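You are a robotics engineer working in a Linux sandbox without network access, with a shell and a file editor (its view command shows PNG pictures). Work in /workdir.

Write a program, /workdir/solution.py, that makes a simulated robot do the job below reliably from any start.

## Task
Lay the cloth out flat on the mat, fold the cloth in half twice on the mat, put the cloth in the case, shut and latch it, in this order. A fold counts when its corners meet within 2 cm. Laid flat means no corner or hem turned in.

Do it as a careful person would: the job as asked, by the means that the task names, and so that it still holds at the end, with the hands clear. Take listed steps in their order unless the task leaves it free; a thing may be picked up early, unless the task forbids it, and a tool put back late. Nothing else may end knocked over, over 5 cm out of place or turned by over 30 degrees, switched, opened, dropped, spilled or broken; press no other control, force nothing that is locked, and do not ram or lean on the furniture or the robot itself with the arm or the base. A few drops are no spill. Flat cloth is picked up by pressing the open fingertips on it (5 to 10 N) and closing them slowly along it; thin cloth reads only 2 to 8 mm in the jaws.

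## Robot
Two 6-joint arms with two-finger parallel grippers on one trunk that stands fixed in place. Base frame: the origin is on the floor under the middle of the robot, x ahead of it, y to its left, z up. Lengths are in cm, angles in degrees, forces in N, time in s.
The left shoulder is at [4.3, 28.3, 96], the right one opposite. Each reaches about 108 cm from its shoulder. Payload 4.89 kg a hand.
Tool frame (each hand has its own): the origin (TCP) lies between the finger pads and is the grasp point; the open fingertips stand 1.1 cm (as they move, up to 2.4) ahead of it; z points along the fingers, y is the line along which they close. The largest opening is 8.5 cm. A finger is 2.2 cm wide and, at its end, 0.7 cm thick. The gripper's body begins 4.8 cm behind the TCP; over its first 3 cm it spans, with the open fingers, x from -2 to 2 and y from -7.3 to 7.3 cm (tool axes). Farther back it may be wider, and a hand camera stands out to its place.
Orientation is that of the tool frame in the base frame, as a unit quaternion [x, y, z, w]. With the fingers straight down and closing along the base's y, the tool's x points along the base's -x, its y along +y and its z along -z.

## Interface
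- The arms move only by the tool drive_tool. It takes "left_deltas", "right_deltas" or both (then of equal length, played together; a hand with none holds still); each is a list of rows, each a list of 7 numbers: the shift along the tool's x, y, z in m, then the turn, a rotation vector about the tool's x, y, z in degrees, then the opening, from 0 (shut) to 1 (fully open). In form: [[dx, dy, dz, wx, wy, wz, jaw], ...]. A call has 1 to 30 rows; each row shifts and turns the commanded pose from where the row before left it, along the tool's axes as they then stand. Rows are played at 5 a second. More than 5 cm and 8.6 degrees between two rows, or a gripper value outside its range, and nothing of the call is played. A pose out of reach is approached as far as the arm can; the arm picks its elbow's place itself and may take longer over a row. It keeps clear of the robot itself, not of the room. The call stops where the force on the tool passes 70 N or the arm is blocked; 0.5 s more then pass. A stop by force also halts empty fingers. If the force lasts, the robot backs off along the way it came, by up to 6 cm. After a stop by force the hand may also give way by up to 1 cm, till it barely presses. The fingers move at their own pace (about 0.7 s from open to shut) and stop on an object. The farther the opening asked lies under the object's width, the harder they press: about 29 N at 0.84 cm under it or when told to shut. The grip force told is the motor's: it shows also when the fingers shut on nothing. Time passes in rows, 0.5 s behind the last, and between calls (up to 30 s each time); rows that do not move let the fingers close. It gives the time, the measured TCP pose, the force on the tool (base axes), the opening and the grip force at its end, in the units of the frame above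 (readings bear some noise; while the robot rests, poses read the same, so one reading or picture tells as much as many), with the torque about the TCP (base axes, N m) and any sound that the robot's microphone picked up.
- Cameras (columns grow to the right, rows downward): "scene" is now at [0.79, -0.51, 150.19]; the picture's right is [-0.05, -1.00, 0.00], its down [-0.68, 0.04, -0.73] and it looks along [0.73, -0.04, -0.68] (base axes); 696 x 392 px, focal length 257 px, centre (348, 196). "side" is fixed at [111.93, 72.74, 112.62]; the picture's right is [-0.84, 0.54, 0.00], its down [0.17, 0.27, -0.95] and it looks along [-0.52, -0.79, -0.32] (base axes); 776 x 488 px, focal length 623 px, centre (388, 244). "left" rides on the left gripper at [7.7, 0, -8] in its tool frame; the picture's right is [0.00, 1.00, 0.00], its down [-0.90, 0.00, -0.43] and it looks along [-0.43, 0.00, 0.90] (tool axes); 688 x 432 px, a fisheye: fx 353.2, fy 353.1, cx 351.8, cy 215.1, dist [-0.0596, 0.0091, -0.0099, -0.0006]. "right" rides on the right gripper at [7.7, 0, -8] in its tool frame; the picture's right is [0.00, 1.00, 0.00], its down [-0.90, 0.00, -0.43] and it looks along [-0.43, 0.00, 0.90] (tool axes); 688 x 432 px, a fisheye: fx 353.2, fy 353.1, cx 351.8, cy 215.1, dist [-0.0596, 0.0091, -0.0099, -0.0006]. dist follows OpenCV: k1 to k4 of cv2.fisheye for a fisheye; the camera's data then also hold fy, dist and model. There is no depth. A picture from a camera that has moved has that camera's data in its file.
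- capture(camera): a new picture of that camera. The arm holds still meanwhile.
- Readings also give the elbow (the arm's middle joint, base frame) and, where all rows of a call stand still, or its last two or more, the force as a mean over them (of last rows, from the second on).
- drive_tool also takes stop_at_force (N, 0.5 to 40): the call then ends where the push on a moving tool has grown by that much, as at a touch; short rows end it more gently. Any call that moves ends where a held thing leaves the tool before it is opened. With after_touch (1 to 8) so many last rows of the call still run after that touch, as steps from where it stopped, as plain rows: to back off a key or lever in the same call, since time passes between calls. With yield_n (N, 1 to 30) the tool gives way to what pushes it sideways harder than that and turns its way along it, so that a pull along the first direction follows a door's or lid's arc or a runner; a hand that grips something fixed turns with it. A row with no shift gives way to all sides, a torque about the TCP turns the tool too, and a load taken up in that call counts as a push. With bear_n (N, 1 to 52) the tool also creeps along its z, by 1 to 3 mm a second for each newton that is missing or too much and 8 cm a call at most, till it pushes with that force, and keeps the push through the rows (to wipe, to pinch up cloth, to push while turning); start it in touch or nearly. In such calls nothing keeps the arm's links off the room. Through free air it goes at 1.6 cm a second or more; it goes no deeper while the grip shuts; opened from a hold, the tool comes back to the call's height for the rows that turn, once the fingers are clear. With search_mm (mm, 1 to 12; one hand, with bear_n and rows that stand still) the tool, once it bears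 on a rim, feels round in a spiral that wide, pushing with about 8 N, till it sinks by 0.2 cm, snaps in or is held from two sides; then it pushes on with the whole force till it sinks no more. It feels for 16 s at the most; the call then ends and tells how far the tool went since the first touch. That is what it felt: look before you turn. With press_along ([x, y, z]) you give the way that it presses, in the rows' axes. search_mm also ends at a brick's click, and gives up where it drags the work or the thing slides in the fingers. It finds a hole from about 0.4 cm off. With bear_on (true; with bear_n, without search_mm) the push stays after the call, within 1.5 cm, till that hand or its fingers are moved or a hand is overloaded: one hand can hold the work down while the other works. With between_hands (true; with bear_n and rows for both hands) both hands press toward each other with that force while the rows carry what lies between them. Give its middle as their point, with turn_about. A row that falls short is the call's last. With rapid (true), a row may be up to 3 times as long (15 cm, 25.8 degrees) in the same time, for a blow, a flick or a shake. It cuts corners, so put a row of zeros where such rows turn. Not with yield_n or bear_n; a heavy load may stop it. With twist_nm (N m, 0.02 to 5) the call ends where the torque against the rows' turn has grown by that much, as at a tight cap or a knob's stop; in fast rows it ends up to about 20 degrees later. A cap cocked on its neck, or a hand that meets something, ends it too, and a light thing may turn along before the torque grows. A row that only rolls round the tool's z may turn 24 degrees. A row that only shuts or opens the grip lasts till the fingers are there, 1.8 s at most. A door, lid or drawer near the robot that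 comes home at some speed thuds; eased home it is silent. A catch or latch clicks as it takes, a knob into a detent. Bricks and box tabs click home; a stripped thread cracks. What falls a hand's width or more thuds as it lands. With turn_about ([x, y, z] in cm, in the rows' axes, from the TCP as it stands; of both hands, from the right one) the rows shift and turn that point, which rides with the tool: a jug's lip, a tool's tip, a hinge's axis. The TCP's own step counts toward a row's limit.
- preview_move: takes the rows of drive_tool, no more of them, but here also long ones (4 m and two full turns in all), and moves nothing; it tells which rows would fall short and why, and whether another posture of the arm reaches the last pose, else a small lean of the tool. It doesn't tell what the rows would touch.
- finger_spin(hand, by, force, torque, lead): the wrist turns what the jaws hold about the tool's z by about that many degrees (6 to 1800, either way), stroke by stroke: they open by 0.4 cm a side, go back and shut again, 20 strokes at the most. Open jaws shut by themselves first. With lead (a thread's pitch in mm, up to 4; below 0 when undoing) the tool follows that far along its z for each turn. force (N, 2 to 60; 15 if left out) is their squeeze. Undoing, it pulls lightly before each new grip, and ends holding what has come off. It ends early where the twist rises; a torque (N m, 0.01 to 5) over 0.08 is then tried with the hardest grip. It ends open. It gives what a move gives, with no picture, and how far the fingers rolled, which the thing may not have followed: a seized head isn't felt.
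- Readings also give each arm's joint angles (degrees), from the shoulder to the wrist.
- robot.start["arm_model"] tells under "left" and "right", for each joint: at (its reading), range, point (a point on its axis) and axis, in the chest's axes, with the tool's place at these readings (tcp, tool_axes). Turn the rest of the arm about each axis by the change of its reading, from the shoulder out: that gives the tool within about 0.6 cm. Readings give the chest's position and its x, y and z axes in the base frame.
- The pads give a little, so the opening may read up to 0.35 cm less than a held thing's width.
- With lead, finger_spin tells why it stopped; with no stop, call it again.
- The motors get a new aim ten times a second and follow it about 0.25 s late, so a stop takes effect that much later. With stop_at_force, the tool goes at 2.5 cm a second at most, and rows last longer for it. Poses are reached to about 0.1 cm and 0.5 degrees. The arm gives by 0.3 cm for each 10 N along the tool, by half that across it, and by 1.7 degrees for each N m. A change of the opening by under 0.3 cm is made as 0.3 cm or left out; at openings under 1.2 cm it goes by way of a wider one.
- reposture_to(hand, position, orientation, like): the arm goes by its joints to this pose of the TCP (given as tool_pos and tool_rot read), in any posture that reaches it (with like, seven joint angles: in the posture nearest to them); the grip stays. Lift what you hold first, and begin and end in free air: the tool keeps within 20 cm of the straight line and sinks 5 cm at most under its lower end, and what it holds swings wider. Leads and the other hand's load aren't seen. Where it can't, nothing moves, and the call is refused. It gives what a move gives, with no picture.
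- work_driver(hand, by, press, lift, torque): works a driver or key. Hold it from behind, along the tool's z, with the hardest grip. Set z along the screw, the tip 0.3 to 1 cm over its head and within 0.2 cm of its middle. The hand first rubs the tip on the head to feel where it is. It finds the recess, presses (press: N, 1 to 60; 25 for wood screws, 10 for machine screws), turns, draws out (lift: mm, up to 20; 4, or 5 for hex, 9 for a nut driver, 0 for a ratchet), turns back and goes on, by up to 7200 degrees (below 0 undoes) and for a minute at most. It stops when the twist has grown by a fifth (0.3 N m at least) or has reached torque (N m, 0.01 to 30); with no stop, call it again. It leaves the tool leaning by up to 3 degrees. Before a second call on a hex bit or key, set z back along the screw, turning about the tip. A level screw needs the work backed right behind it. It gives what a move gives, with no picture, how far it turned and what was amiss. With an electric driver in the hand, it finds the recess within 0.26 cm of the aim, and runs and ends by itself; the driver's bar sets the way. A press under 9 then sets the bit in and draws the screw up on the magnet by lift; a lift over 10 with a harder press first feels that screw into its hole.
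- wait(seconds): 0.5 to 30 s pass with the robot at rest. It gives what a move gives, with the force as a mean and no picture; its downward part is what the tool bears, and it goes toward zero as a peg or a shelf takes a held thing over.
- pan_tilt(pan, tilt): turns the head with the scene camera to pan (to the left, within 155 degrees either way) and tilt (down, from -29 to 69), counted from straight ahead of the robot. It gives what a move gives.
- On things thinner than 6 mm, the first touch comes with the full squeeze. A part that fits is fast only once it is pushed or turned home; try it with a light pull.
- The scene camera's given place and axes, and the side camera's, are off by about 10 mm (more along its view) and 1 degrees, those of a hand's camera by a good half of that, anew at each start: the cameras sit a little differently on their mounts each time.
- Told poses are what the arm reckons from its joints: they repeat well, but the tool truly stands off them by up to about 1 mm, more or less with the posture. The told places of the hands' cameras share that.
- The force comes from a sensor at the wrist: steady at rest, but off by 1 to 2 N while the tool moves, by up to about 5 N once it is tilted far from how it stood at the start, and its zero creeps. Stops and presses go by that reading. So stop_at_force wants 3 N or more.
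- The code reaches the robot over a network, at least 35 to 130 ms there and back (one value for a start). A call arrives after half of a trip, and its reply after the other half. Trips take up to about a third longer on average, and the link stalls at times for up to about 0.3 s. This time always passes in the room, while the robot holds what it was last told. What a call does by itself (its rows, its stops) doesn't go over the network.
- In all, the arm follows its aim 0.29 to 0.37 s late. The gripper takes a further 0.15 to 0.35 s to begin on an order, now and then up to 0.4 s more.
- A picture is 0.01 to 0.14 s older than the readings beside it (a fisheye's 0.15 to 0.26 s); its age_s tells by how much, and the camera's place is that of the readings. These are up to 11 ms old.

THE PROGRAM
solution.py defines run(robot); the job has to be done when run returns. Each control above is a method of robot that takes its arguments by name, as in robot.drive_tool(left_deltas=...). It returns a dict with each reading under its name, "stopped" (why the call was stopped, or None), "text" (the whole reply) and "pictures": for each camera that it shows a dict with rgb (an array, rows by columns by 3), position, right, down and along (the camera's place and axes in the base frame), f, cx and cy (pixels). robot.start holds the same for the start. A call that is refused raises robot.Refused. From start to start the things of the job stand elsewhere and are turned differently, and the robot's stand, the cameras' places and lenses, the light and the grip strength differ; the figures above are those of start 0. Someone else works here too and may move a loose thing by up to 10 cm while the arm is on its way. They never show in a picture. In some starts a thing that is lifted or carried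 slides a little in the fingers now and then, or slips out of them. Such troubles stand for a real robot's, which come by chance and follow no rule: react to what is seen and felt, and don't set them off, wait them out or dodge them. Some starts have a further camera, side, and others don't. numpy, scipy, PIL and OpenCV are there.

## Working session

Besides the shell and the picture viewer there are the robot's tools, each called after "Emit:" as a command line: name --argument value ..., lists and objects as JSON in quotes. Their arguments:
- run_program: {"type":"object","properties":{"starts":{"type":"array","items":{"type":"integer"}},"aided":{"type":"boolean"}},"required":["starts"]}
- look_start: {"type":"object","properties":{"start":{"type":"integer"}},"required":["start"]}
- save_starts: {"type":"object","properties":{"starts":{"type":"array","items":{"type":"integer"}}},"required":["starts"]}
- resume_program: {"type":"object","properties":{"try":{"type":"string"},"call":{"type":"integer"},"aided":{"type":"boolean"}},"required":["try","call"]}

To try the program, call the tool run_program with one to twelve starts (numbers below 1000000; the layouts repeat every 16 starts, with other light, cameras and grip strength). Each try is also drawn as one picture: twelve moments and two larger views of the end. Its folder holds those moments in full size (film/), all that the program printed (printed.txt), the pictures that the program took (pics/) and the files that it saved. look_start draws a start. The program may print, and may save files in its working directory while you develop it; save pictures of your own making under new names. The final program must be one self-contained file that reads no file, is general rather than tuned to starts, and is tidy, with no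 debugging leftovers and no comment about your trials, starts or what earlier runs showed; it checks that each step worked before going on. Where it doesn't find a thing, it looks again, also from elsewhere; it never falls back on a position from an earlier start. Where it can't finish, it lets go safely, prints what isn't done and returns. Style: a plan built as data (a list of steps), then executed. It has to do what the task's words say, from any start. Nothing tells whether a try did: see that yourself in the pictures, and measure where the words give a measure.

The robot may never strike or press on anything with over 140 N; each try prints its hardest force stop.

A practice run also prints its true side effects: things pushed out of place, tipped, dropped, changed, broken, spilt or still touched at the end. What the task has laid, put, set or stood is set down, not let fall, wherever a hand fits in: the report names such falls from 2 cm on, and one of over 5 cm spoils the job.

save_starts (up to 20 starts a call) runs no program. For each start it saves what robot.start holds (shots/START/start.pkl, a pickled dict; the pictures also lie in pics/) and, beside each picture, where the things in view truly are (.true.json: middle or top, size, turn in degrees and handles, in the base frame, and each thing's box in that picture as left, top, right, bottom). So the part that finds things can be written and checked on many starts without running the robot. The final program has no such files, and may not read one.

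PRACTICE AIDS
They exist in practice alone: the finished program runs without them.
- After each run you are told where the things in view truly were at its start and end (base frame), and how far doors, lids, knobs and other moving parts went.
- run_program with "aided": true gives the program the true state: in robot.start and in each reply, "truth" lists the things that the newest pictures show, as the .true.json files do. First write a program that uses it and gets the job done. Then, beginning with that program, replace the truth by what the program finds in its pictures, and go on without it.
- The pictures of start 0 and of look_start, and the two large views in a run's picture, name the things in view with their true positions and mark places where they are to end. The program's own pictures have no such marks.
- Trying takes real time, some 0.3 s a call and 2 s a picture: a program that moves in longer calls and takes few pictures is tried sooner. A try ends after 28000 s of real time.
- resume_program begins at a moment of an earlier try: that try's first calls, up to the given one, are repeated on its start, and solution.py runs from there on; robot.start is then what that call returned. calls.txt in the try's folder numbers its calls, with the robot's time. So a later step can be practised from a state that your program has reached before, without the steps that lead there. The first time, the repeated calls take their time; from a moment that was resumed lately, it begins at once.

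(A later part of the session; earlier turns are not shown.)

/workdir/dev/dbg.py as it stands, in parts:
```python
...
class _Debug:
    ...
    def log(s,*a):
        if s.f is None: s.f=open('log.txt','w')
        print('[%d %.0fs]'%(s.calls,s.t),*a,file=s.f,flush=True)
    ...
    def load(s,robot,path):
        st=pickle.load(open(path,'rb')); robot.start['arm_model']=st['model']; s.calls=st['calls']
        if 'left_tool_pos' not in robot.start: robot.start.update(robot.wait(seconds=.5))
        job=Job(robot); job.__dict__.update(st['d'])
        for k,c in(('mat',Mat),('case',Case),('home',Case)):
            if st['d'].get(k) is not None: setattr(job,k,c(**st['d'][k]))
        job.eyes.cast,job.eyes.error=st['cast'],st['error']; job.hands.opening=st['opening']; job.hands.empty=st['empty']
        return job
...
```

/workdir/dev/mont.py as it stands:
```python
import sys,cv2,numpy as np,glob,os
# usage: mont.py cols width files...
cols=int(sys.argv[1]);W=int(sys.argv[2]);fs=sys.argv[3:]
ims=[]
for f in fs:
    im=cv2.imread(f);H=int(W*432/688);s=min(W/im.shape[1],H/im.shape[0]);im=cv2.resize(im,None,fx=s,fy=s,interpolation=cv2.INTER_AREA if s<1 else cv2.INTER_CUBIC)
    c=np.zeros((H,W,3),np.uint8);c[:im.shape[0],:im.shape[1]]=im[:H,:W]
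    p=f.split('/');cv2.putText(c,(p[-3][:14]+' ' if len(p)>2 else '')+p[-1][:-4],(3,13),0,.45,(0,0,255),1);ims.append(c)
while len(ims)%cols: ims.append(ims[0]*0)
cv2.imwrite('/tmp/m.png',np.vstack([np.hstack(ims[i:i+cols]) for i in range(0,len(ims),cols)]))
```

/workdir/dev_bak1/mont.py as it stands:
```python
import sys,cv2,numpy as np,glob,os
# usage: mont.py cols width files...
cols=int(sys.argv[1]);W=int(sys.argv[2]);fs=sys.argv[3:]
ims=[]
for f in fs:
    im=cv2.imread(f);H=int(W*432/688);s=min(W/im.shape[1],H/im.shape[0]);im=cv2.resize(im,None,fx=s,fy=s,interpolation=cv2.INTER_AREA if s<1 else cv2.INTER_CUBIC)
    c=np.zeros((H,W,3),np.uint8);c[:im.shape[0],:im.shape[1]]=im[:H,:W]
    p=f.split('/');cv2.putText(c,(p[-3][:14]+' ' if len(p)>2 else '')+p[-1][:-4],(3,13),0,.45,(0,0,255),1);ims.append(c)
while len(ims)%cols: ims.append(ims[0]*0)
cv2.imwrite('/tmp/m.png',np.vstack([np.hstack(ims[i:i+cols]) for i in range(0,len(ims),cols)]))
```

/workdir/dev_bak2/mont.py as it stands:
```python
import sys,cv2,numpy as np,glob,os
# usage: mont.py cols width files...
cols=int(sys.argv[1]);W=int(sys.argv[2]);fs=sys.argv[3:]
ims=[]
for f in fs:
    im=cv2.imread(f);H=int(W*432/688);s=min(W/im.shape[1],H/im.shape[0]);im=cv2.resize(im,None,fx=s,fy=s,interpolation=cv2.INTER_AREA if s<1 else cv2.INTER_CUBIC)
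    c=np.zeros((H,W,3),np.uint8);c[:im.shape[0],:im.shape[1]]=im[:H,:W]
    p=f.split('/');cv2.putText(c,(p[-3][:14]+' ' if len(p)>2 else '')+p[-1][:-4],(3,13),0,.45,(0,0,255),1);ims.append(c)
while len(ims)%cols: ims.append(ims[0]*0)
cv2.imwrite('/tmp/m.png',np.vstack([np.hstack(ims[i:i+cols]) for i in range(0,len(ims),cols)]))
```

View /tmp/m.png

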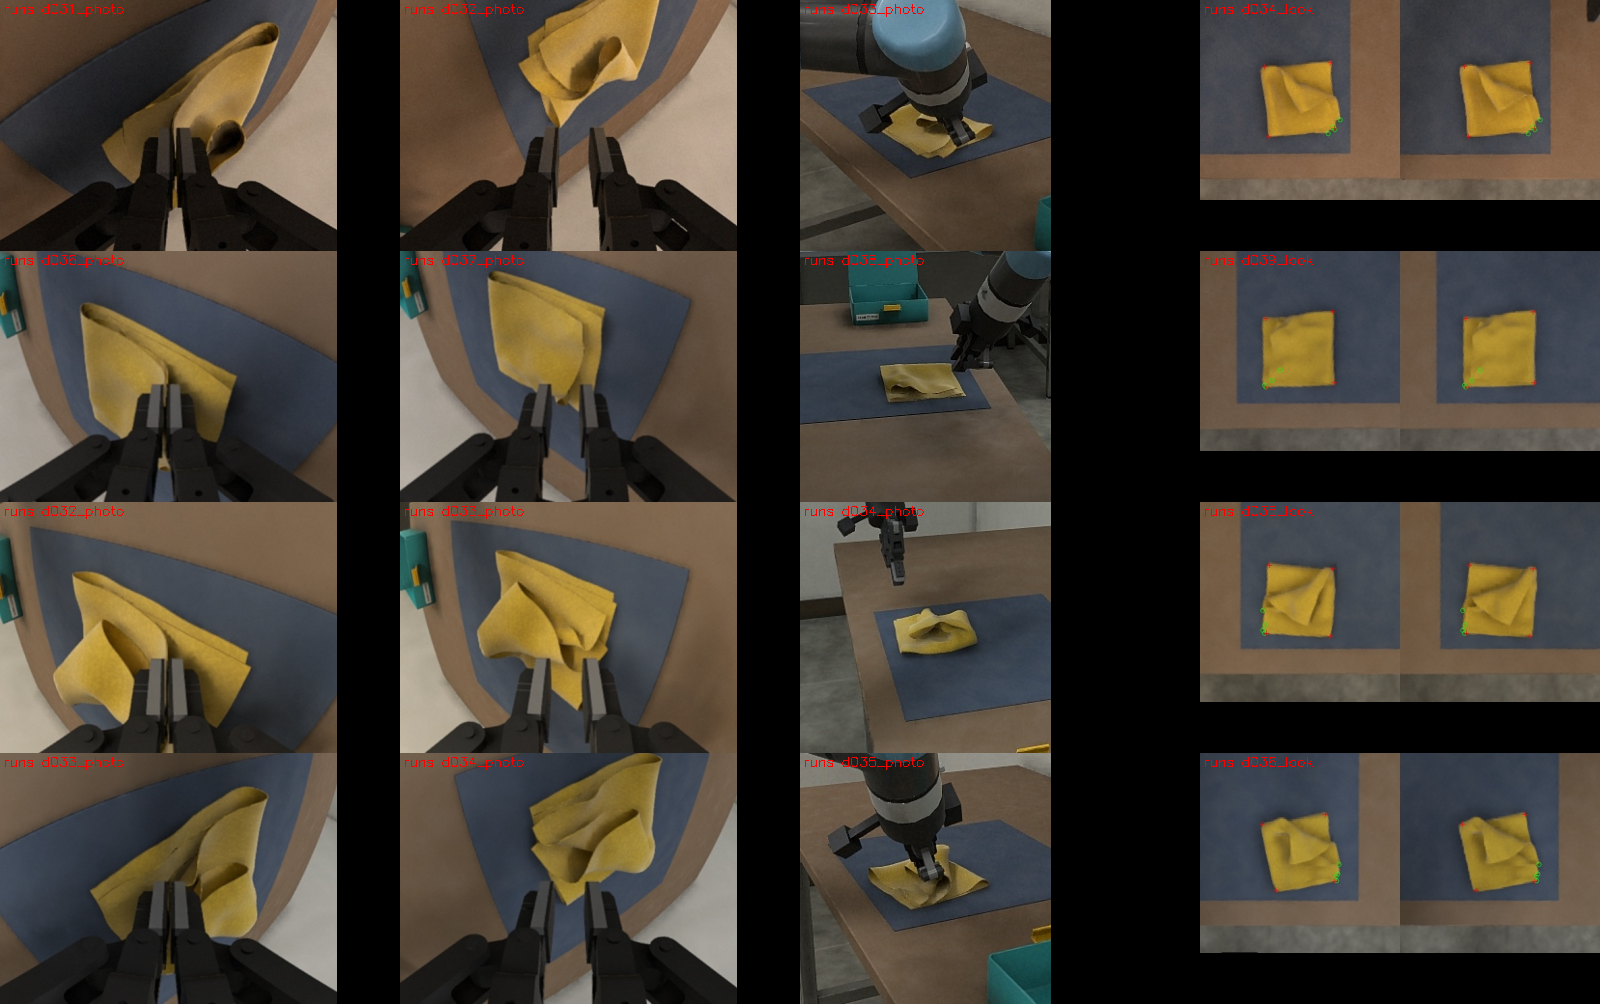

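```bash
cd /workdir; python3 - <<'E'
import pickle
s=pickle.load(open('shots/0/start.pkl','rb'))
for h in('left','right'): print(s['arm_model'][h]['range'], s['arm_model'][h]['at'])
E
for s in 50 52 55 60 63; do echo == $s; grep -v "  view\|saved\|drive\|landed\|flat?" runs/079_start$s/log.txt | grep -B7 "FACE \[0.0\|FACE.*, 0.0\]" | grep -v "under\|force" | cut -c1-190; done; grep -B3 "held thing left" runs/079_start50/log.txt | cut -c1-200
```

```text
[[-170.0, 170.0], [-95.0, 112.0], [0.0, 0.0], [2.0, 164.0], [-66.0, 273.0], [-170.0, 170.0], [-175.0, 175.0]] [6.88, 4.07, 0.0, 93.46, 97.57, 90.01, 6.92]
[[-170.0, 170.0], [-95.0, 112.0], [0.0, 0.0], [2.0, 164.0], [-66.0, 273.0], [-170.0, 170.0], [-175.0, 175.0]] [5.87, -1.94, 0.0, 107.47, 105.55, 90.03, 5.99]
== 50
[329 643s] area 772
[329 643s] STEP fold the cloth once
[338 660s] TRUE cloth at brink [[83.4, -16.5, 74.3], [56.5, -14.5, 72.9], [57.6, 12.6, 74.8], [84.9, 10.3, 74.1]] top 75.3 d01,12,23,30,02,13=[27.  27.2 27.4 26.8 38.9 37.7] open 0.97
[338 660s] places {'left': np.float64(20.439923581600702), 'right': np.float64(-2.539430342989487)} [np.float64(21.84), np.float64(-1.93)] brink [58.15 -9.83]
[342 667s] TRUE cloth brushed [[83.4, -16.5, 74.3], [56.2, -14.5, 74.5], [57.6, 12.6, 74.8], [84.9, 10.3, 74.1]] top 75.3 d01,12,23,30,02,13=[27.3 27.1 27.4 26.8 38.9 37.9] open 0.98
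[344 670s] FACE [0.0, 0.15] [array([58.25, 10.65, 76.66]), array([ 58.11, -12.39,  76.67])]
== 52
[262 542s] hem? [ 66.35  12.75  67.53 -14.45] 27.2 bulge 0.3 sq [17, 28]
[262 542s] CHOOSE ['opened', 'toward', 'ironed'] 1.01 True 0
[271 559s] TRUE cloth at brink [[57.4, -13.7, 74.0], [57.1, 13.7, 73.8], [84.4, 13.3, 74.3], [84.7, -13.4, 74.3]] top 75.0 d01,12,23,30,02,13=[27.4 27.3 26.7 27.3 38.2 38.7] open 0.98
[271 559s] places {'left': np.float64(9.997474158475764), 'right': np.float64(-9.6351369945805)} [np.float64(9.9), np.float64(-9.63)] brink [58.11 -0.24]
[275 566s] TRUE cloth brushed [[57.4, -13.7, 74.0], [57.1, 13.6, 73.9], [84.4, 13.3, 74.3], [84.7, -13.4, 74.3]] top 75.0 d01,12,23,30,02,13=[27.3 27.3 26.7 27.3 38.2 38.6] open 0.98
[277 569s] FACE [0.12, 0.0] [array([58.02,  9.8 , 76.64]), array([58.13, -9.9 , 76.64])]
== 55
[149 306s] hem? [ 69.94   4.1   72.3  -19.74] 24.0 bulge 0.7 sq [24, 19]
[149 306s] CHOOSE ['opened'] 0.64 True 0
[158 323s] TRUE cloth at brink [[75.8, 5.1, 74.2], [56.8, 3.3, 71.3], [57.1, -16.8, 74.2], [80.6, -17.7, 76.3]] top 76.7 d01,12,23,30,02,13=[19.3 20.3 23.6 23.4 28.8 32.1] open 0.68
[158 323s] places {'left': np.float64(19.872504156465244), 'right': np.float64(4.827639094119558)} [np.float64(20.15), np.float64(3.85)] brink [ 58.04 -20.02]
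[162 330s] TRUE cloth brushed [[75.8, 5.1, 74.2], [56.2, 3.3, 74.1], [57.1, -16.8, 74.2], [80.6, -17.7, 76.3]] top 76.7 d01,12,23,30,02,13=[19.7 20.1 23.6 23.4 28.8 32.3] open 0.68
[164 333s] FACE [0.16, 0.0] [array([58.06, -0.11, 76.6 ]), array([ 58.07, -15.17,  76.61])]
== 60
[131 264s] hem? [69.04 17.53 70.26 -6.32] 23.9 bulge 0.7 sq [30, 13]
[131 264s] CHOOSE ['opened'] 0.72 True 0
[140 280s] TRUE cloth at brink [[58.3, -4.8, 74.0], [75.5, -5.0, 76.8], [78.4, 17.6, 74.9], [57.4, 17.2, 74.2]] top 78.4 d01,12,23,30,02,13=[17.4 22.9 21.  22.  30.1 28.8] open 0.70
[140 280s] places {'left': np.float64(3.71273448624128), 'right': np.float64(-11.518267342160659)} [np.float64(4.15), np.float64(-12.15)] brink [58.19  9.87]
[144 288s] TRUE cloth brushed [[58.3, -4.8, 74.0], [75.5, -5.0, 76.8], [78.4, 17.6, 74.9], [57.4, 17.2, 74.2]] top 78.4 d01,12,23,30,02,13=[17.4 22.9 21.  22.  30.1 28.8] open 0.70
[146 291s] FACE [0.0, 0.0] [array([58.19, 13.57, 76.66]), array([58.24, -1.62, 76.69])]
--
[339 721s] hem? [72.08 16.22 74.31 -4.78] 21.1 bulge 1.6 sq [53, 60]
[339 721s] CHOOSE ['opened', 'opened', 'opened'] 0.61 True 0
[348 738s] TRUE cloth at brink [[59.2, -8.3, 74.1], [77.9, -2.6, 74.3], [74.4, 17.2, 74.4], [59.2, 16.0, 76.3]] top 77.5 d01,12,23,30,02,13=[19.6 20.1 15.4 24.4 29.7 26.5] open 0.63
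[348 738s] places {'left': np.float64(3.6926851760305706), 'right': np.float64(-15.399894177955519)} [np.float64(4.16), np.float64(-12.16)] brink [58.19  9.87]
[352 745s] TRUE cloth brushed [[59.2, -8.3, 74.1], [77.9, -2.6, 74.3], [74.4, 17.2, 74.4], [59.2, 16.1, 76.3]] top 77.5 d01,12,23,30,02,13=[19.6 20.1 15.4 24.5 29.7 26.5] open 0.63
[354 749s] FACE [0.16, 0.0] [array([58.12, 13.58, 76.42]), array([58.32, -5.52, 76.63])]
== 63
[261 511s] hem? [ 67.69   3.11  66.47 -23.94] 27.1 bulge 1.0 sq [17, 29]
[261 511s] CHOOSE ['opened', 'toward', 'away', 'ironed', 'toward'] 0.98 True 0
[270 528s] TRUE cloth at brink [[57.7, -13.9, 71.0], [82.5, -12.7, 74.3], [81.1, 14.2, 74.2], [58.4, 11.8, 72.0]] top 74.9 d01,12,23,30,02,13=[25.  26.9 22.9 25.7 36.7 34.4] open 0.91
[270 528s] places {'left': np.float64(19.497448438728068), 'right': np.float64(0.018440873051886797)} [np.float64(19.7), np.float64(0.31)] brink [ 58.11 -10.11]
[274 535s] TRUE cloth brushed [[57.1, -13.5, 72.9], [82.5, -12.7, 74.3], [81.1, 14.2, 74.3], [58.3, 12.4, 74.0]] top 75.8 d01,12,23,30,02,13=[25.5 26.9 22.9 26.  36.7 34.9] open 0.92
[276 538s] FACE [0.21, 0.0] [array([58.  ,  9.37, 76.49]), array([ 58.04, -10.07,  76.54])]
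[140 292s] GRIP [('left', 0, 4.3, array([73.1, -0.1]), 0.28, True)]
[141 293s]   drive  l [  73.1   -0.1   74.6 -131.3    0.1    0. ] w0.28 F[ 3.5 -4.1  1.1] | r [ 87.5 -14.6  75.6  89.5  -0.2  -0.2] w0.20 F[-3.2  3.3 -0.8]  
[142 296s]   drive {'bear_n': 8} l [  73.1   -0.    74.1 -131.2    0.    -0.1] w4.33 F[-0.3 -0.8  8.4] | r [ 87.6 -14.7  75.6  89.4  -0.1  -0.2] w0.20 F[ 0.   0.1 -0.1]  
[143 297s]   drive  l [  73.    -0.    78.6 -131.2   -0.1   -0. ] w4.20 F[ 0.1  0.  -1. ] | r [ 87.6 -14.7  75.6  89.4  -0.1  -0.2] w0.20 F[-0.1  0.  -0.2] stopped in row 2 (left hand): the held thing
[143 297s] TROUBLE a hand did not get through (stopped in row 2 (left hand): the held thing left the tool; the commanded pose is now the measured one)
--
[318 625s]   drive  l [ 89.7   0.5  74.9 -45.1   5.1  -4.8] w0.00 F[ 0.4 -0.1  0.8] | r [ 50.  -46.9 109.1  -0.1   0.    0.1] w8.53 F[-0.1 -0.5  1.5]  
[319 627s]   drive {'bear_n': 7} l [ 89.7   0.6  74.4 -45.1   5.1  -4.7] w0.00 F[-0.8  0.9  4.9] | r [ 49.9 -47.  109.1  -0.1   0.    0.1] w8.53 F[-0.2 -0.3  1.3]  
[320 630s]   drive {'bear_n': 7} l [ 91.3   2.   74.1 -45.1   4.5  -5.3] w4.80 F[-2.6 -3.1  8.3] | r [ 49.9 -47.  109.1  -0.1   0.    0.1] w8.53 F[-0.5  0.   1.1]  
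[321 631s]   drive  l [ 91.3   2.1  78.6 -45.2   7.6  -6. ] w4.96 F[ 0.9 -0.2  0.2] | r [ 50.  -46.9 109.1  -0.1   0.    0.1] w8.53 F[-0.3 -0.7  1.3] stopped in row 2 (left hand): the held thing left 
[321 631s] TROUBLE a hand did not get through (stopped in row 2 (left hand): the held thing left the tool; the commanded pose is now the measured one)
```

```bash
cd /workdir; f() { grep -B14 -A6 "$2" runs/079_start$1/log.txt | grep -o "d[0-9]*_photo" | head -4 | sed "s|^|runs/079_start$1/|;s|$|.jpg|"; }; python3 dev/mont.py 4 470 $(f 53 "173 332s. FACE") $(f 61 "194 396s. FACE") $(f 52 "277 569s. FACE") $(f 59 "183 371s. FACE")
```

```text
(no output)
```

View /tmp/m.png

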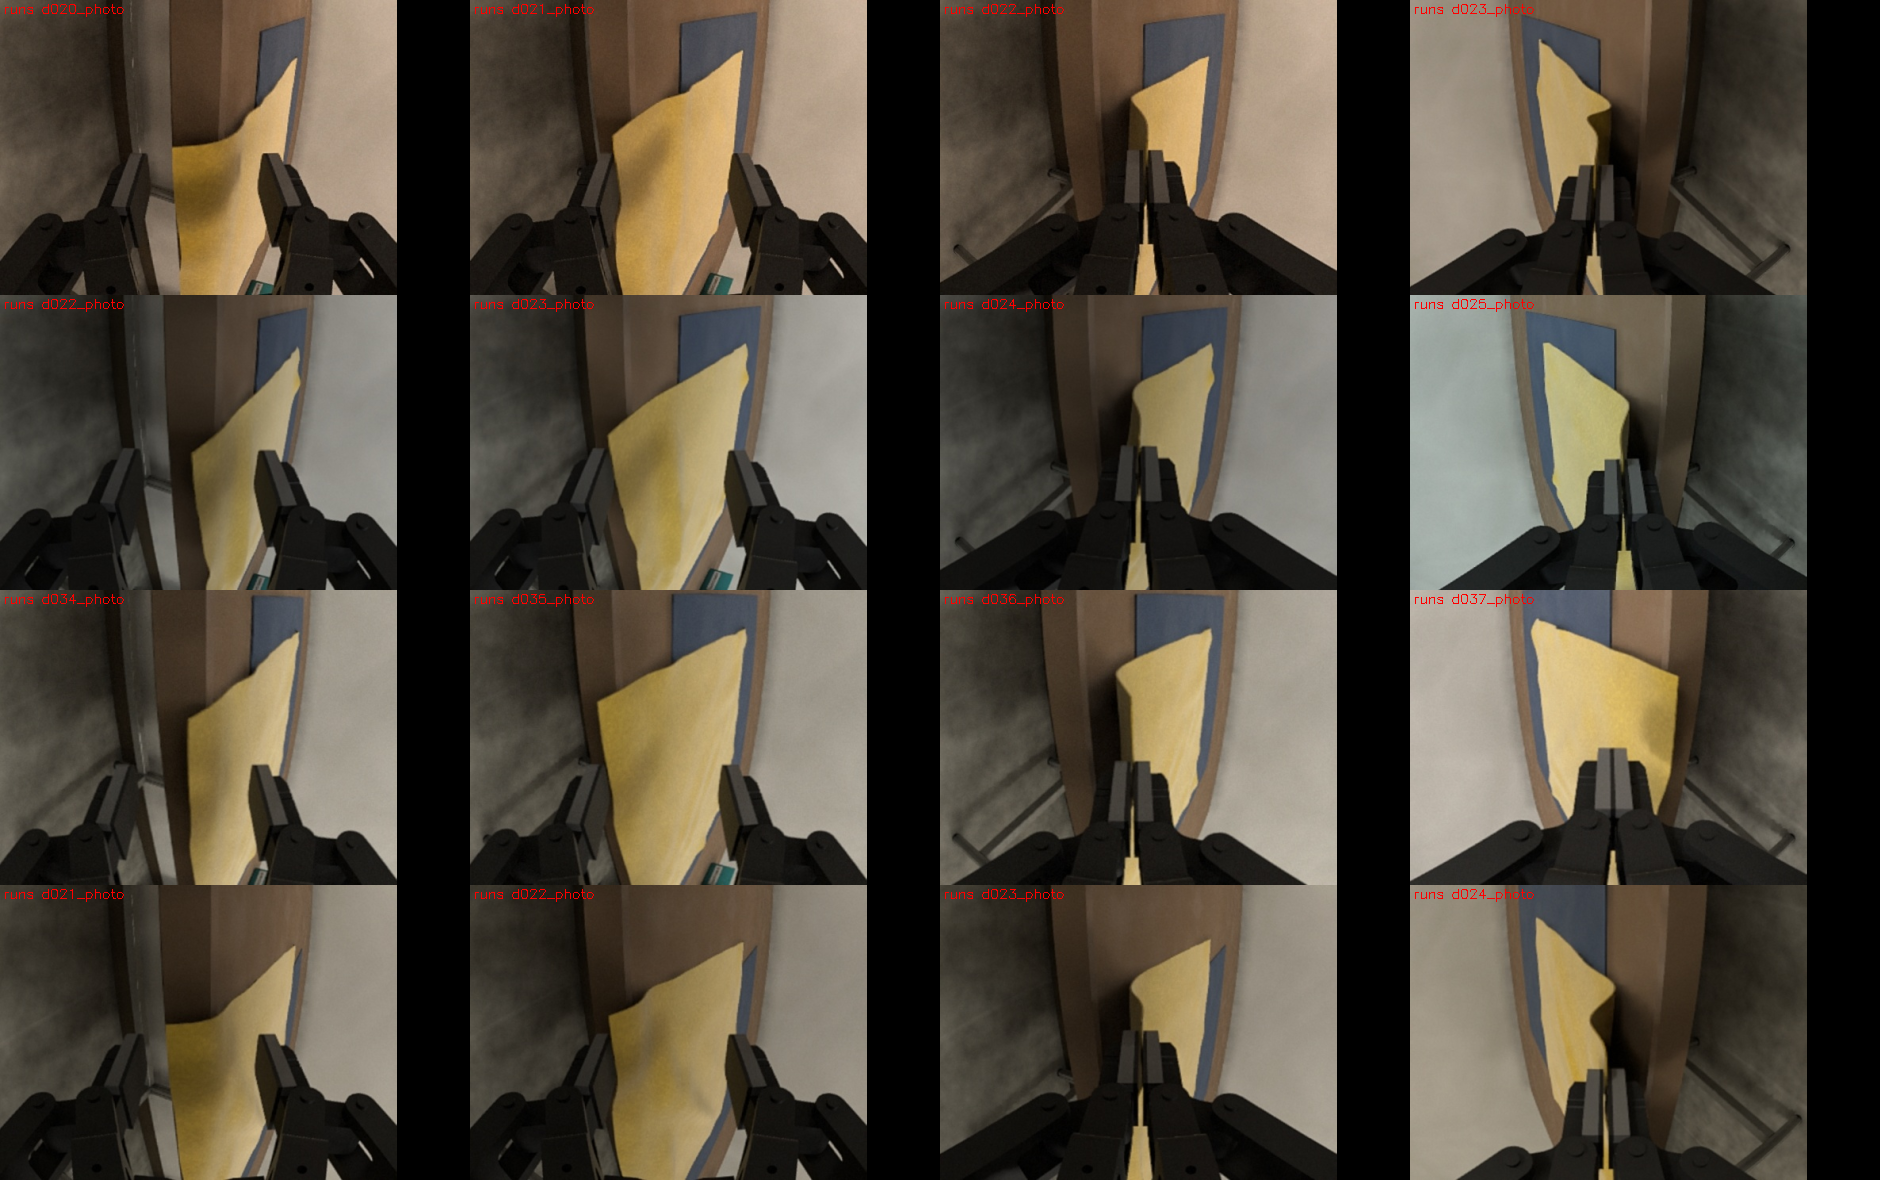

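```bash
cd /workdir; grep -v "  view\|saved" runs/079_start52/log.txt | awk -F'[][ ]' '$2>=262 && $2<=271' | cut -c1-230;  grep -v "  view\|saved" runs/079_start50/log.txt | awk -F'[][ ]' '$2>=329 && $2<=338' | cut -c1-230; grep -h "TROUBLE\|stopped" runs/079_start{52,60,63}/log.txt | cut -c1-260; grep -h -i "70\.\|force" runs/079_start60/calls.txt | head
```

```text
[262 542s] TRUE cloth look [[67.5, -14.3, 74.3], [66.6, 12.9, 74.3], [94.0, 12.8, 74.3], [94.1, -13.9, 74.3]] top 74.8 d01,12,23,30,02,13=[27.2 27.4 26.7 26.6 37.9 38.4] open 0.98
[262 542s] area 734
[262 542s] flat? [27.73 25.92 26.68 27.34] [38.45 37.67] gaps [0.4  0.22 0.08 0.15] hem 0.52 over -2.8
[262 542s] hem? [ 66.35  12.75  67.53 -14.45] 27.2 bulge 0.3 sq [17, 28]
[262 542s] CHOOSE ['opened', 'toward', 'ironed'] 1.01 True 0
[263 550s]   drive  l [ 69.7   8.8  78.1 -87.7  -0.2  -0. ] w0.00 F[ 0.6 -0.3  0.4] | r [ 70.6 -10.3  78.2  92.1   0.   -0. ] w0.00 F[0.2 0.2 0.9]  
[264 551s]   drive  l [ 69.9   8.9  74.7 -87.7  -0.2  -0. ] w0.00 F[0.5 0.1 0.1] | r [ 70.6 -10.3  74.7  92.1   0.   -0. ] w0.00 F[0.1 0.8 1.3]  
[265 552s]   drive {'bear_n': 7, 'bear_on': True} l [ 69.9   8.8  74.2 -87.7  -0.2  -0. ] w0.00 F[-1.3  0.5  5.6] | r [ 70.6 -10.3  74.2  92.1   0.   -0. ] w0.00 F[-0.2  0.9  1.5]  
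[266 555s]   drive {'bear_n': 7, 'bear_on': True} l [ 59.1   9.7  74.  -90.    0.5  -0.3] w0.00 F[ 2.4 -0.7  6.6] | r [59.1 -9.8 74.1 90.5 -0.   0.2] w0.00 F[2.  1.4 4.7]  
[267 557s]   drive  l [ 59.    9.7  83.7 -90.    0.3  -0.3] w0.00 F[ 0.1  0.  -0.2] | r [59.  -9.8 83.8 90.5 -0.1  0.2] w0.00 F[0.  1.4 0.1]  
[268 559s]   drive  l [ 59.    9.7  83.7 -90.    0.3  -0.2] w7.04 F[ 0.2 -0.1 -0.3] | r [59.  -9.8 83.8 90.5 -0.2  0.2] w6.99 F[0.1 1.3 0. ]  
[271 559s] TRUE cloth at brink [[57.4, -13.7, 74.0], [57.1, 13.7, 73.8], [84.4, 13.3, 74.3], [84.7, -13.4, 74.3]] top 75.0 d01,12,23,30,02,13=[27.4 27.3 26.7 27.3 38.2 38.7] open 0.98
[271 559s] places {'left': np.float64(9.997474158475764), 'right': np.float64(-9.6351369945805)} [np.float64(9.9), np.float64(-9.63)] brink [58.11 -0.24]
[329 643s] TRUE cloth look [[93.3, -23.0, 74.3], [65.5, -23.4, 74.3], [65.9, 4.5, 74.8], [93.2, 3.9, 74.3]] top 75.3 d01,12,23,30,02,13=[27.8 27.9 27.3 26.9 38.8 38.9] open 1.00
[329 643s] area 772
[329 643s] flat? [27.35 27.69 27.7  27.87] [38.93 39.29] gaps [0.07 0.6  0.36 0.3 ] hem 0.49 over -1.9
[329 643s] STEP fold the cloth once
[329 643s] flat? [27.35 27.69 27.7  27.87] [38.93 39.29] gaps [0.07 0.6  0.36 0.3 ] hem 0.49 over -1.9
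[330 650s]   drive  l [ 69.3   2.3  78.1 -91.   -0.2   0.3] w0.00 F[ 0.5 -0.1  0.5] | r [ 68.9 -21.3  78.1  88.9   0.    0. ] w0.00 F[-0.3 -1.1  1.7]  
[331 651s]   drive  l [ 69.4   2.3  74.8 -91.   -0.1  -0.2] w0.00 F[0.  0.1 0. ] | r [ 68.9 -21.3  74.8  88.9   0.    0. ] w0.00 F[-0.2 -0.7  1.4]  
[332 653s]   drive {'bear_n': 7, 'bear_on': True} l [ 69.3   2.3  74.3 -91.   -0.1  -0.1] w0.00 F[-1.2  0.4  5.6] | r [ 68.9 -21.3  74.3  88.9   0.2  -0. ] w0.00 F[-0.1 -0.8  1.7]  
[333 656s]   drive {'bear_n': 7, 'bear_on': True} l [ 59.3  11.9  74.1 -90.4   0.2  -0.2] w0.00 F[ 1.8 -1.6  6. ] | r [ 59.1 -11.8  74.   89.9   0.2  -0.3] w0.00 F[ 1.  -2.3  7.4]  
[334 658s]   drive  l [ 59.2  12.   83.8 -90.4   0.1  -0.1] w0.00 F[0.2 0.  0.1] | r [ 59.1 -11.8  83.8  89.9  -0.   -0.3] w0.00 F[-0.7 -1.   1. ]  
[335 660s]   drive  l [ 59.2  12.   83.8 -90.4   0.1  -0.1] w7.08 F[ 0.3 -0.2 -0. ] | r [ 59.2 -11.8  83.8  89.9  -0.   -0.3] w7.04 F[-0.5 -0.8  0.9]  
[338 660s] TRUE cloth at brink [[83.4, -16.5, 74.3], [56.5, -14.5, 72.9], [57.6, 12.6, 74.8], [84.9, 10.3, 74.1]] top 75.3 d01,12,23,30,02,13=[27.  27.2 27.4 26.8 38.9 37.7] open 0.97
[338 660s] places {'left': np.float64(20.439923581600702), 'right': np.float64(-2.539430342989487)} [np.float64(21.84), np.float64(-1.93)] brink [58.15 -9.83]
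[35 67s]   drive {'stop_at_force': 4.0} l [72.4  8.8 74.1 -0.1 -0.2  0. ] w1.47 F[ 0.  -0.2  1.1] | r [ 49.9 -47.  108.9   0.    0.1  -0.1] w8.51 F[0.7 0.6 0.4] stopped in row 9 (left hand): the force on the tool changed by as much as was asked; the c 
[102 196s]   drive {'stop_at_force': 3.0} l [ 61.   15.6  98.2 -89.6   0.   -0.2] w0.28 F[ 0.5 -1.9  0. ] | r [ 61.2 -15.9  98.2  90.2  -0.1  -0.2] w0.21 F[0.1 2.3 0.5] stopped in row 9 (left hand): the force on the tool changed by as much as was asked; the c 
[121 239s]   drive {'stop_at_force': 3.0} l [ 61.1   8.5 101.1 -89.5   0.1  -0.2] w0.16 F[ 0.6 -0.4  0. ] | r [ 61.2  -8.7 101.2  90.   -0.4  -0.2] w0.21 F[0.5 1.  0.9] stopped in row 4 (right hand): the force on the tool changed by as much as was asked; the  
[141 278s]   drive  l [ 53.5   8.2  76.7 -90.   64.4   0.4] w5.08 F[ 1.3 -2.6  0.4] | r [53.5 -4.9 76.5 90.4 64.2  0.7] w4.99 F[0.7 2.2 1.8] stopped in row 14 (left hand): the arm was blocked (arm near the other arm); the commanded ['left hand out of reach, ap
[141 278s] TROUBLE a hand did not get through (stopped in row 14 (left hand): the arm was blocked (arm near the other arm); the commanded pose is now the measured one)
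[196 409s]   drive {'stop_at_force': 3.0} l [ 61.1  13.7  98.2 -89.6   0.1  -0.1] w0.23 F[ 0.4 -1.6 -0.3] | r [ 61.2 -14.   98.4  90.1   0.2   0. ] w0.23 F[0.4 1.6 0.7] stopped in row 7 (right hand): the force on the tool changed by as much as was asked; the  
[285 583s]   drive {'bear_n': 7, 'bear_on': True} l [ 64.7   8.8  74.2 -89.7  -1.3   0.2] w0.00 F[-0.6  0.5  8. ] | r [64.4 -8.8 74.2 90.1 -1.8  0.2] w0.00 F[3.6 0.  7.2] stopped in row 8 (right hand): the force on the tool passed its limit at 70 N (the readin
[287 586s] TROUBLE the fingers did not get hold of the hem
[330 682s]   drive  l [ 74.   28.8  75.6 -90.2   0.2   0.1] w0.21 F[ 0.3 -0.2  0.1] | r [79.2  5.1 75.1 90.3  0.1  0.4] w0.00 F[0.3 0.7 0.3] stopped in row 2 (right hand): the held thing left the tool; the commanded pose is now the 
[342 710s]   drive {'stop_at_force': 3.0} l [ 61.1  14.8  98.2 -89.6  -0.    0.2] w0.21 F[ 0.5 -2.2  0. ] | r [ 61.2 -14.9  98.4  90.3  -0.    0.2] w0.21 F[0.  2.9 0.3] stopped in row 9 (left hand): the force on the tool changed by as much as was asked; the c 
[361 751s]   drive {'stop_at_force': 3.0} l [ 61.   11.2 101.1 -89.9   0.   -0.2] w0.23 F[ 0.5 -0.7  0.1] | r [ 61.2 -11.4 101.1  90.   -0.1   0.2] w0.21 F[-0.1  2.   1. ] stopped in row 8 (right hand): the force on the tool changed by as much as was asked; th
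[35 69s]   drive {'stop_at_force': 4.0} l [71.1 20.  74.1 -0.3  0.   0.2] w1.51 F[-0.6  0.3  1.1] | r [ 50.1 -47.1 108.9   0.2  -0.1  -0.1] w8.53 F[0.3 0.1 0.2] stopped in row 9 (left hand): the force on the tool changed by as much as was asked; the c 
[102 204s]   drive {'stop_at_force': 3.0} l [ 61.1  19.3  98.3 -89.8   0.2  -0.4] w0.24 F[-0.2 -1.1 -0.5] | r [61.4 -7.5 98.3 90.5  0.  -0. ] w0.24 F[0.  1.3 0.2] stopped in row 10 (left hand): the force on the tool changed by as much as was asked; the  
[121 246s]   drive {'stop_at_force': 3.0} l [ 61.3  16.8 101.2 -89.4  -0.3  -0. ] w0.19 F[ 0.1 -1.2 -0.5] | r [ 61.3  -5.2 101.1  90.5  -0.    0.2] w0.24 F[0.4 1.7 0.4] stopped in row 8 (right hand): the force on the tool changed by as much as was asked; the  
[154 305s]   drive {'bear_n': 7, 'bear_on': True} l [ 65.6  12.6  74.2 -89.4  -1.1  -0.1] w0.00 F[-1.3 -1.3  5.5] | r [64.4 -0.6 74.2 90.2 -1.7 -0.2] w0.00 F[0.3 0.1 1.3] stopped in row 8 (right hand): the force on the tool passed its limit at 70 N (the readin
[155 307s] TROUBLE the fingers did not get hold of the hem
[190 390s]   drive {'stop_at_force': 3.0} l [ 61.2  19.4  98.3 -89.6   0.2  -0.3] w0.24 F[ 0.1 -2.  -0.6] | r [61.3 -7.5 98.2 90.4 -0.   0.3] w0.24 F[0.2 2.2 0.6] stopped in row 8 (left hand): the force on the tool changed by as much as was asked; the c 
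[207 423s]   drive  l [ 76.9   3.8  75.2 -43.9  -0.3  -0. ] w0.00 F[ 0.2  0.1 -0.7] | r [88.  -7.2 75.6 90.4  0.  -0.3] w0.24 F[-0.1 -0.1  1. ] stopped in row 2 (left hand): the held thing left the tool; the commanded pose is now the  
[219 453s]   drive {'stop_at_force': 3.0} l [ 61.1  13.5 101.2 -89.4   0.2   0.2] w0.24 F[ 0.2 -1.4 -0.6] | r [ 61.4  -1.9 101.2  90.3  -0.    0.2] w0.24 F[0.3 1.6 0.7] stopped in row 5 (right hand): the force on the tool changed by as much as was asked; the  
[255 537s]   drive {'stop_at_force': 3.0} l [ 61.1  21.6  98.3 -89.7  -0.2  -0. ] w0.27 F[ 0.7 -1.8 -0.7] | r [61.4 -9.8 98.3 90.6  0.  -0. ] w0.19 F[0.5 1.6 0.6] stopped in row 10 (left hand): the force on the tool changed by as much as was asked; the  
[274 580s]   drive {'stop_at_force': 3.0} l [ 61.4  16.  101.2 -89.8  -0.2  -0.4] w0.27 F[ 0.1 -1.  -0.7] | r [ 61.4  -4.1 101.1  90.6   0.   -0. ] w0.19 F[0.2 0.8 0.8] stopped in row 5 (right hand): the force on the tool changed by as much as was asked; the  
[310 660s]   drive {'stop_at_force': 3.0} l [ 61.1  18.8  98.3 -89.5  -0.1  -0.1] w0.19 F[ 0.1 -2.1 -0.3] | r [61.6 -6.9 98.3 90.5  0.1  0.2] w0.19 F[-0.3  2.   0.6] stopped in row 8 (left hand): the force on the tool changed by as much as was asked; the c 
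[329 703s]   drive {'stop_at_force': 3.0} l [ 61.2  16.2 101.2 -89.4  -0.4  -0.2] w0.19 F[ 0.5 -2.  -0.6] | r [ 61.2  -4.5 101.1  90.6   0.1   0.2] w0.19 F[0.3 1.9 0.9] stopped in row 7 (left hand): the force on the tool changed by as much as was asked; the c 
[35 68s]   drive {'stop_at_force': 4.0} l [74.7 -2.8 74.   0.1  0.   0. ] w1.47 F[0.3 0.1 1.6] | r [ 49.9 -47.  108.9  -0.2  -0.1   0.3] w8.49 F[ 0.7 -0.1  1.3] stopped in row 9 (left hand): the force on the tool changed by as much as was asked; the c 
[101 204s]   drive {'stop_at_force': 3.0} l [ 61.2  12.5  98.3 -89.6  -0.1  -0.1] w0.05 F[0.6 1.  0.9] | r [ 61.3 -12.8  98.4  90.2   0.2  -0.3] w0.21 F[0.  0.1 0.8] stopped in row 5 (left hand): the force on the tool changed by as much as was asked; the c 
[103 209s] TROUBLE the cloth slipped out of the fingers
[141 296s]   drive {'stop_at_force': 3.0} l [ 61.1  15.4  98.1 -89.9   0.2  -0.1] w0.16 F[ 0.2 -1.4  0.6] | r [ 61.2 -15.4  98.3  90.2  -0.4  -0.1] w0.23 F[-0.6  2.2  0.7] stopped in row 12 (left hand): the force on the tool changed by as much as was asked; th
[160 336s]   drive {'stop_at_force': 3.0} l [ 61.1  10.9 101.  -89.8   0.    0. ] w0.21 F[0.2 0.9 0. ] | r [ 61.1 -11.  101.   90.2   0.2   0. ] w0.16 F[-0.1 -0.6  0.2] stopped in row 7 (right hand): the force on the tool changed by as much as was asked; the  
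[216 432s]   drive {'stop_at_force': 3.0} l [ 61.1  10.7 101.1 -89.8  -0.1   0.2] w0.21 F[-0.5 -1.1  0.1] | r [ 61.1 -10.8 101.1  90.2   0.3   0. ] w0.16 F[0.1 1.5 0.7] stopped in row 8 (right hand): the force on the tool changed by as much as was asked; the  
[284 552s]   drive {'bear_n': 7, 'bear_on': True} l [ 65.6   8.5  74.  -90.2  -0.6   0. ] w0.00 F[-0.5  1.   3.8] | r [64.7 -9.1 74.2 90.2 -2.1  0.2] w0.00 F[ 2.6 -0.2  6.4] stopped in row 8 (right hand): the force on the tool passed its limit at 72 N (the rea
[286 554s] TROUBLE the fingers did not get hold of the hem
[341 671s]   drive {'stop_at_force': 3.0} l [ 61.   16.2  98.1 -89.5   0.1  -0.2] w0.23 F[ 0.2 -1.5  0.5] | r [ 61.2 -16.5  98.1  90.    0.1   0.2] w0.21 F[0.3 2.6 1.1] stopped in row 8 (left hand): the force on the tool changed by as much as was asked; the c 
[370 740s]   drive {'stop_at_force': 3.0} l [ 61.2  11.7 101.1 -89.6  -0.3  -0. ] w0.21 F[0.6 0.  0.4] | r [ 61.2 -11.9 101.   90.4  -0.    0.2] w0.21 F[-0.1 -0.2  1.5] stopped in row 9 (right hand): the force on the tool changed by as much as was asked; the  
132 270.1 s drive_tool
185 370.7 s drive_tool
```

```bash
cd /workdir; cat > /tmp/an6.py <<'E'
import re,sys,glob,numpy as np,cv2
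ims=[]
for d in sorted(glob.glob('runs/'+sys.argv[1]+'_*')):
    last=None
    for l in open(d+'/log.txt'):
        m=re.search(r'TRUE cloth look .* top ([\d.]+) .*=(\[.*\]) open ([\d.]+)',l)
        if m: top,dd,op=m[1],m[2],float(m[3]); last=None; 
        m=re.search(r'saved (d\d+_look)',l)
        if m: last=m[1]
        if 'flat?' in l and last and float(sys.argv[2])<=op<=float(sys.argv[3]):
            print(len(ims),d[-2:],op,top,dd,l.split('flat?')[1].strip().replace('  ',' '))
            im=cv2.imread(d+'/'+last+'.jpg'); im=cv2.resize(im[:,:im.shape[1]//2],(270,270),interpolation=cv2.INTER_AREA)
            cv2.putText(im,'%d: %s %.2f'%(len(ims),d[-2:],op),(2,12),0,.45,(255,255,0),1); ims.append(im); last=None
while len(ims)%7: ims.append(ims[0]*0)
cv2.imwrite('/tmp/m.png',np.vstack([np.hstack(ims[i:i+7]) for i in range(0,len(ims),7)]))
E
python3 /tmp/an6.py 079 0.87 1.1
```

```text
0 49 0.99 75.2 [27.1 27.7 25.8 26.7 39.  36.8] [27.08 27.07 27.48 26.97] [38.75 38.04] gaps [0.35 0.38 0.21 1.03] hem 0.68 over -2.0
1 49 0.99 75.3 [27.1 27.7 26.6 27.5 39.  38.1] [27.05 27.03 27.34 27.16] [38.63 38.14] gaps [0.24 0.26 0.16 0.25] hem 0.43 over -2.0
2 49 0.96 75.7 [26.4 27.5 23.3 25.4 38.3 34. ] [27.13 26.66 27.49 25.88] [37.55 38.22] gaps [0.14 0.09 2.09 0.12] hem 1.44 over -1.3
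3 49 0.97 75.4 [27.1 27.4 23.7 24.7 38.3 34.2] [27.05 27.56 27.33 26.45] [38.82 37.8 ] gaps [0.19 0.06 2.58 0.11] hem 1.8 over -1.6
4 49 0.99 75.8 [27.  27.7 26.  27.3 38.8 37.6] [27.22 27.6 27.35 26.79] [38.89 38.14] gaps [0.09 0.17 1.5 0.29] hem 1.3 over -2.0
5 49 0.98 75.2 [27.7 27.7 24.8 25.8 38.5 36.3] [27.53 26.3 27.15 27.33] [38.33 38.26] gaps [0.23 0.04 1.08 0.26] hem 0.92 over -2.6
6 50 0.89 77.4 [27.7 25.6 24.1 25.9 36.5 36.5] [22.23 26.65 29.14 26.99] [35.8 38.11] gaps [0.08 0.97 0.55 0.92] hem 2.02 over -1.8
7 50 0.89 77.4 [27.8 25.6 24.1 25.9 36.5 36.5] [22.15 26.62 29.12 27.08] [35.68 38.2 ] gaps [0.07 1.11 0.62 1.03] hem 2.01 over -1.8
8 50 0.97 75.2 [27.7 26.7 25.9 26.1 37.9 37.3] [26.14 27.86 28.06 26.47] [38.15 38.55] gaps [0.59 0.57 0.41 0.29] hem 0.49 over 7.7
9 50 0.99 75.4 [27.8 27.3 27.1 26.3 38.6 38.1] [27.43 27.98 27.14 26.7 ] [38.67 38.58] gaps [0.42 0.76 0.27 0.06] hem 0.91 over -1.7
10 50 1.0 75.6 [27.9 27.  24.1 23.6 37.3 35. ] [27.29 27.22 27.92 27.67] [38.59 39.26] gaps [1.18 2.19 0.39 0.37] hem 1.64 over 6.1
11 50 1.0 75.1 [27.9 27.8 24.3 23.7 38.7 34.3] [27.5 27.25 27.74 27.74] [38.79 39.15] gaps [0.18 2.43 0.42 0.24] hem 1.79 over 6.4
12 50 1.0 75.9 [27.8 27.6 27.6 26.5 39.  38.5] [27.74 27.76 27.72 27.72] [38.89 39.55] gaps [0.08 1.38 0.23 0.35] hem 1.16 over -1.7
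13 50 1.0 75.3 [27.8 27.9 27.3 26.9 38.8 38.9] [27.35 27.69 27.7 27.87] [38.93 39.29] gaps [0.07 0.6 0.36 0.3 ] hem 0.49 over -1.9
14 52 0.96 75.9 [26.5 27.3 26.  27.2 38.5 37.2] [27.26 26.38 26.88 26.79] [38.14 37.73] gaps [0.39 0.02 1.41 0.03] hem 1.07 over -2.4
15 52 0.98 74.8 [27.2 27.4 26.7 26.6 37.9 38.4] [27.73 25.92 26.68 27.34] [38.45 37.67] gaps [0.4 0.22 0.08 0.15] hem 0.52 over -2.8
16 52 0.95 75.8 [26.9 26.8 27.  24.8 36.9 37.7] [26.91 26.6 25.97 26.81] [38.09 37.06] gaps [0.6 0.31 0.31 0.59] hem 0.59 over 6.4
17 53 0.94 77.4 [23.2 27.  27.5 26.5 36.1 37.4] [28.61 26.49 24.66 27.27] [37.38 38.19] gaps [0.69 0.96 0.71 0.43] hem 1.03 over -2.6
18 53 1.0 74.9 [27.3 27.1 27.7 27.2 38.8 38.5] [27.46 27.42 27.72 27.41] [39.11 38.68] gaps [0.1 0.35 0.78 0.26] hem 0.58 over -2.0
19 55 0.97 75.5 [27.4 26.  27.  26.3 38.4 37.1] [25.8 27.1 28.1 26.6] [38.26 37.78] gaps [0.24 0.9 0.93 0.38] hem 0.76 over -2.2
20 55 1.0 74.9 [27.6 27.6 26.9 27.5 39.1 38.4] [26.67 27.09 27.49 27.74] [38.65 38.41] gaps [0.09 0.13 0.25 0.3 ] hem 0.37 over -2.5
21 56 0.96 75.4 [27.3 27.5 25.9 27.7 39.  37.7] [26.14 27.36 27.49 26.14] [37.87 37.85] gaps [0.12 0.53 0.54 0.23] hem 1.65 over -2.1
22 56 1.0 74.7 [27.1 27.5 27.4 27.5 39.2 38.3] [27.46 27.35 27.77 26.95] [38.73 38.72] gaps [0.42 0.06 0.34 0.23] hem 0.42 over 1.5
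23 56 1.0 74.8 [27.1 27.5 27.7 27.5 39.3 38.3] [27.6 27.59 27.51 27.17] [38.84 38.85] gaps [0.38 0.32 0.49 0.13] hem 0.44 over -2.2
24 58 0.88 77.2 [23.7 27.1 18.7 22.2 36.1 27.7] [25.39 25.73 25.48 28.11] [38.49 35.48] gaps [1.32 2.78 1.14 0.36] hem 2.22 over 3.4
25 58 0.89 76.0 [26.2 27.3 19.2 21.6 37.4 27.4] [25.17 25.47 25.6 27.93] [38.16 35.42] gaps [0.7 2.74 0.55 0.46] hem 2.16 over 3.5
26 58 1.0 74.8 [27.5 26.8 27.7 27.7 38.9 38.7] [27.53 27.43 27.67 27.11] [38.76 38.84] gaps [0.08 0.36 0.35 0.3 ] hem 0.36 over -1.7
27 59 1.0 75.2 [27.6 26.9 27.6 27.5 38.8 38.7] [27.31 27.42 27.39 27.16] [38.52 38.74] gaps [0.09 0.39 0.36 0.28] hem 0.39 over -1.6
28 61 0.96 75.3 [27.5 26.8 27.6 26.6 38.2 38.5] [27.66 27.45 26.85 26.59] [38.42 38.33] gaps [0.04 0.7 0.62 0.08] hem 0.62 over -2.1
29 63 0.95 75.8 [27.4 24.8 27.6 27.3 38.2 37.5] [25.41 27.58 27.97 25.47] [37.32 37.87] gaps [0.06 0.37 0.83 0.44] hem 1.99 over -1.4
30 63 0.99 75.3 [27.1 26.4 25.9 25.6 38.8 35.4] [27.21 26.91 27.7 27.38] [38.03 39.17] gaps [1.48 0.04 0.63 0.63] hem 1.2 over 8.4
31 63 1.0 75.2 [27.  27.  26.  25.7 38.6 36.1] [27.15 27.33 27.42 27.53] [38.68 38.7 ] gaps [1.31 0.17 0.67 0.52] hem 0.91 over 9.6
32 63 0.95 76.0 [27.4 27.2 24.8 26.1 38.9 35.6] [24.71 27.49 27.75 26.82] [36.22 39.16] gaps [0.24 0.37 0.65 0.42] hem 1.25 over -2.0
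33 63 0.91 75.1 [25.9 26.8 23.2 26.7 37.4 35.1] [22.92 27.4 26.27 26.84] [35.56 37.55] gaps [0.21 0.38 0.74 0.51] hem 0.91 over 7.3
```

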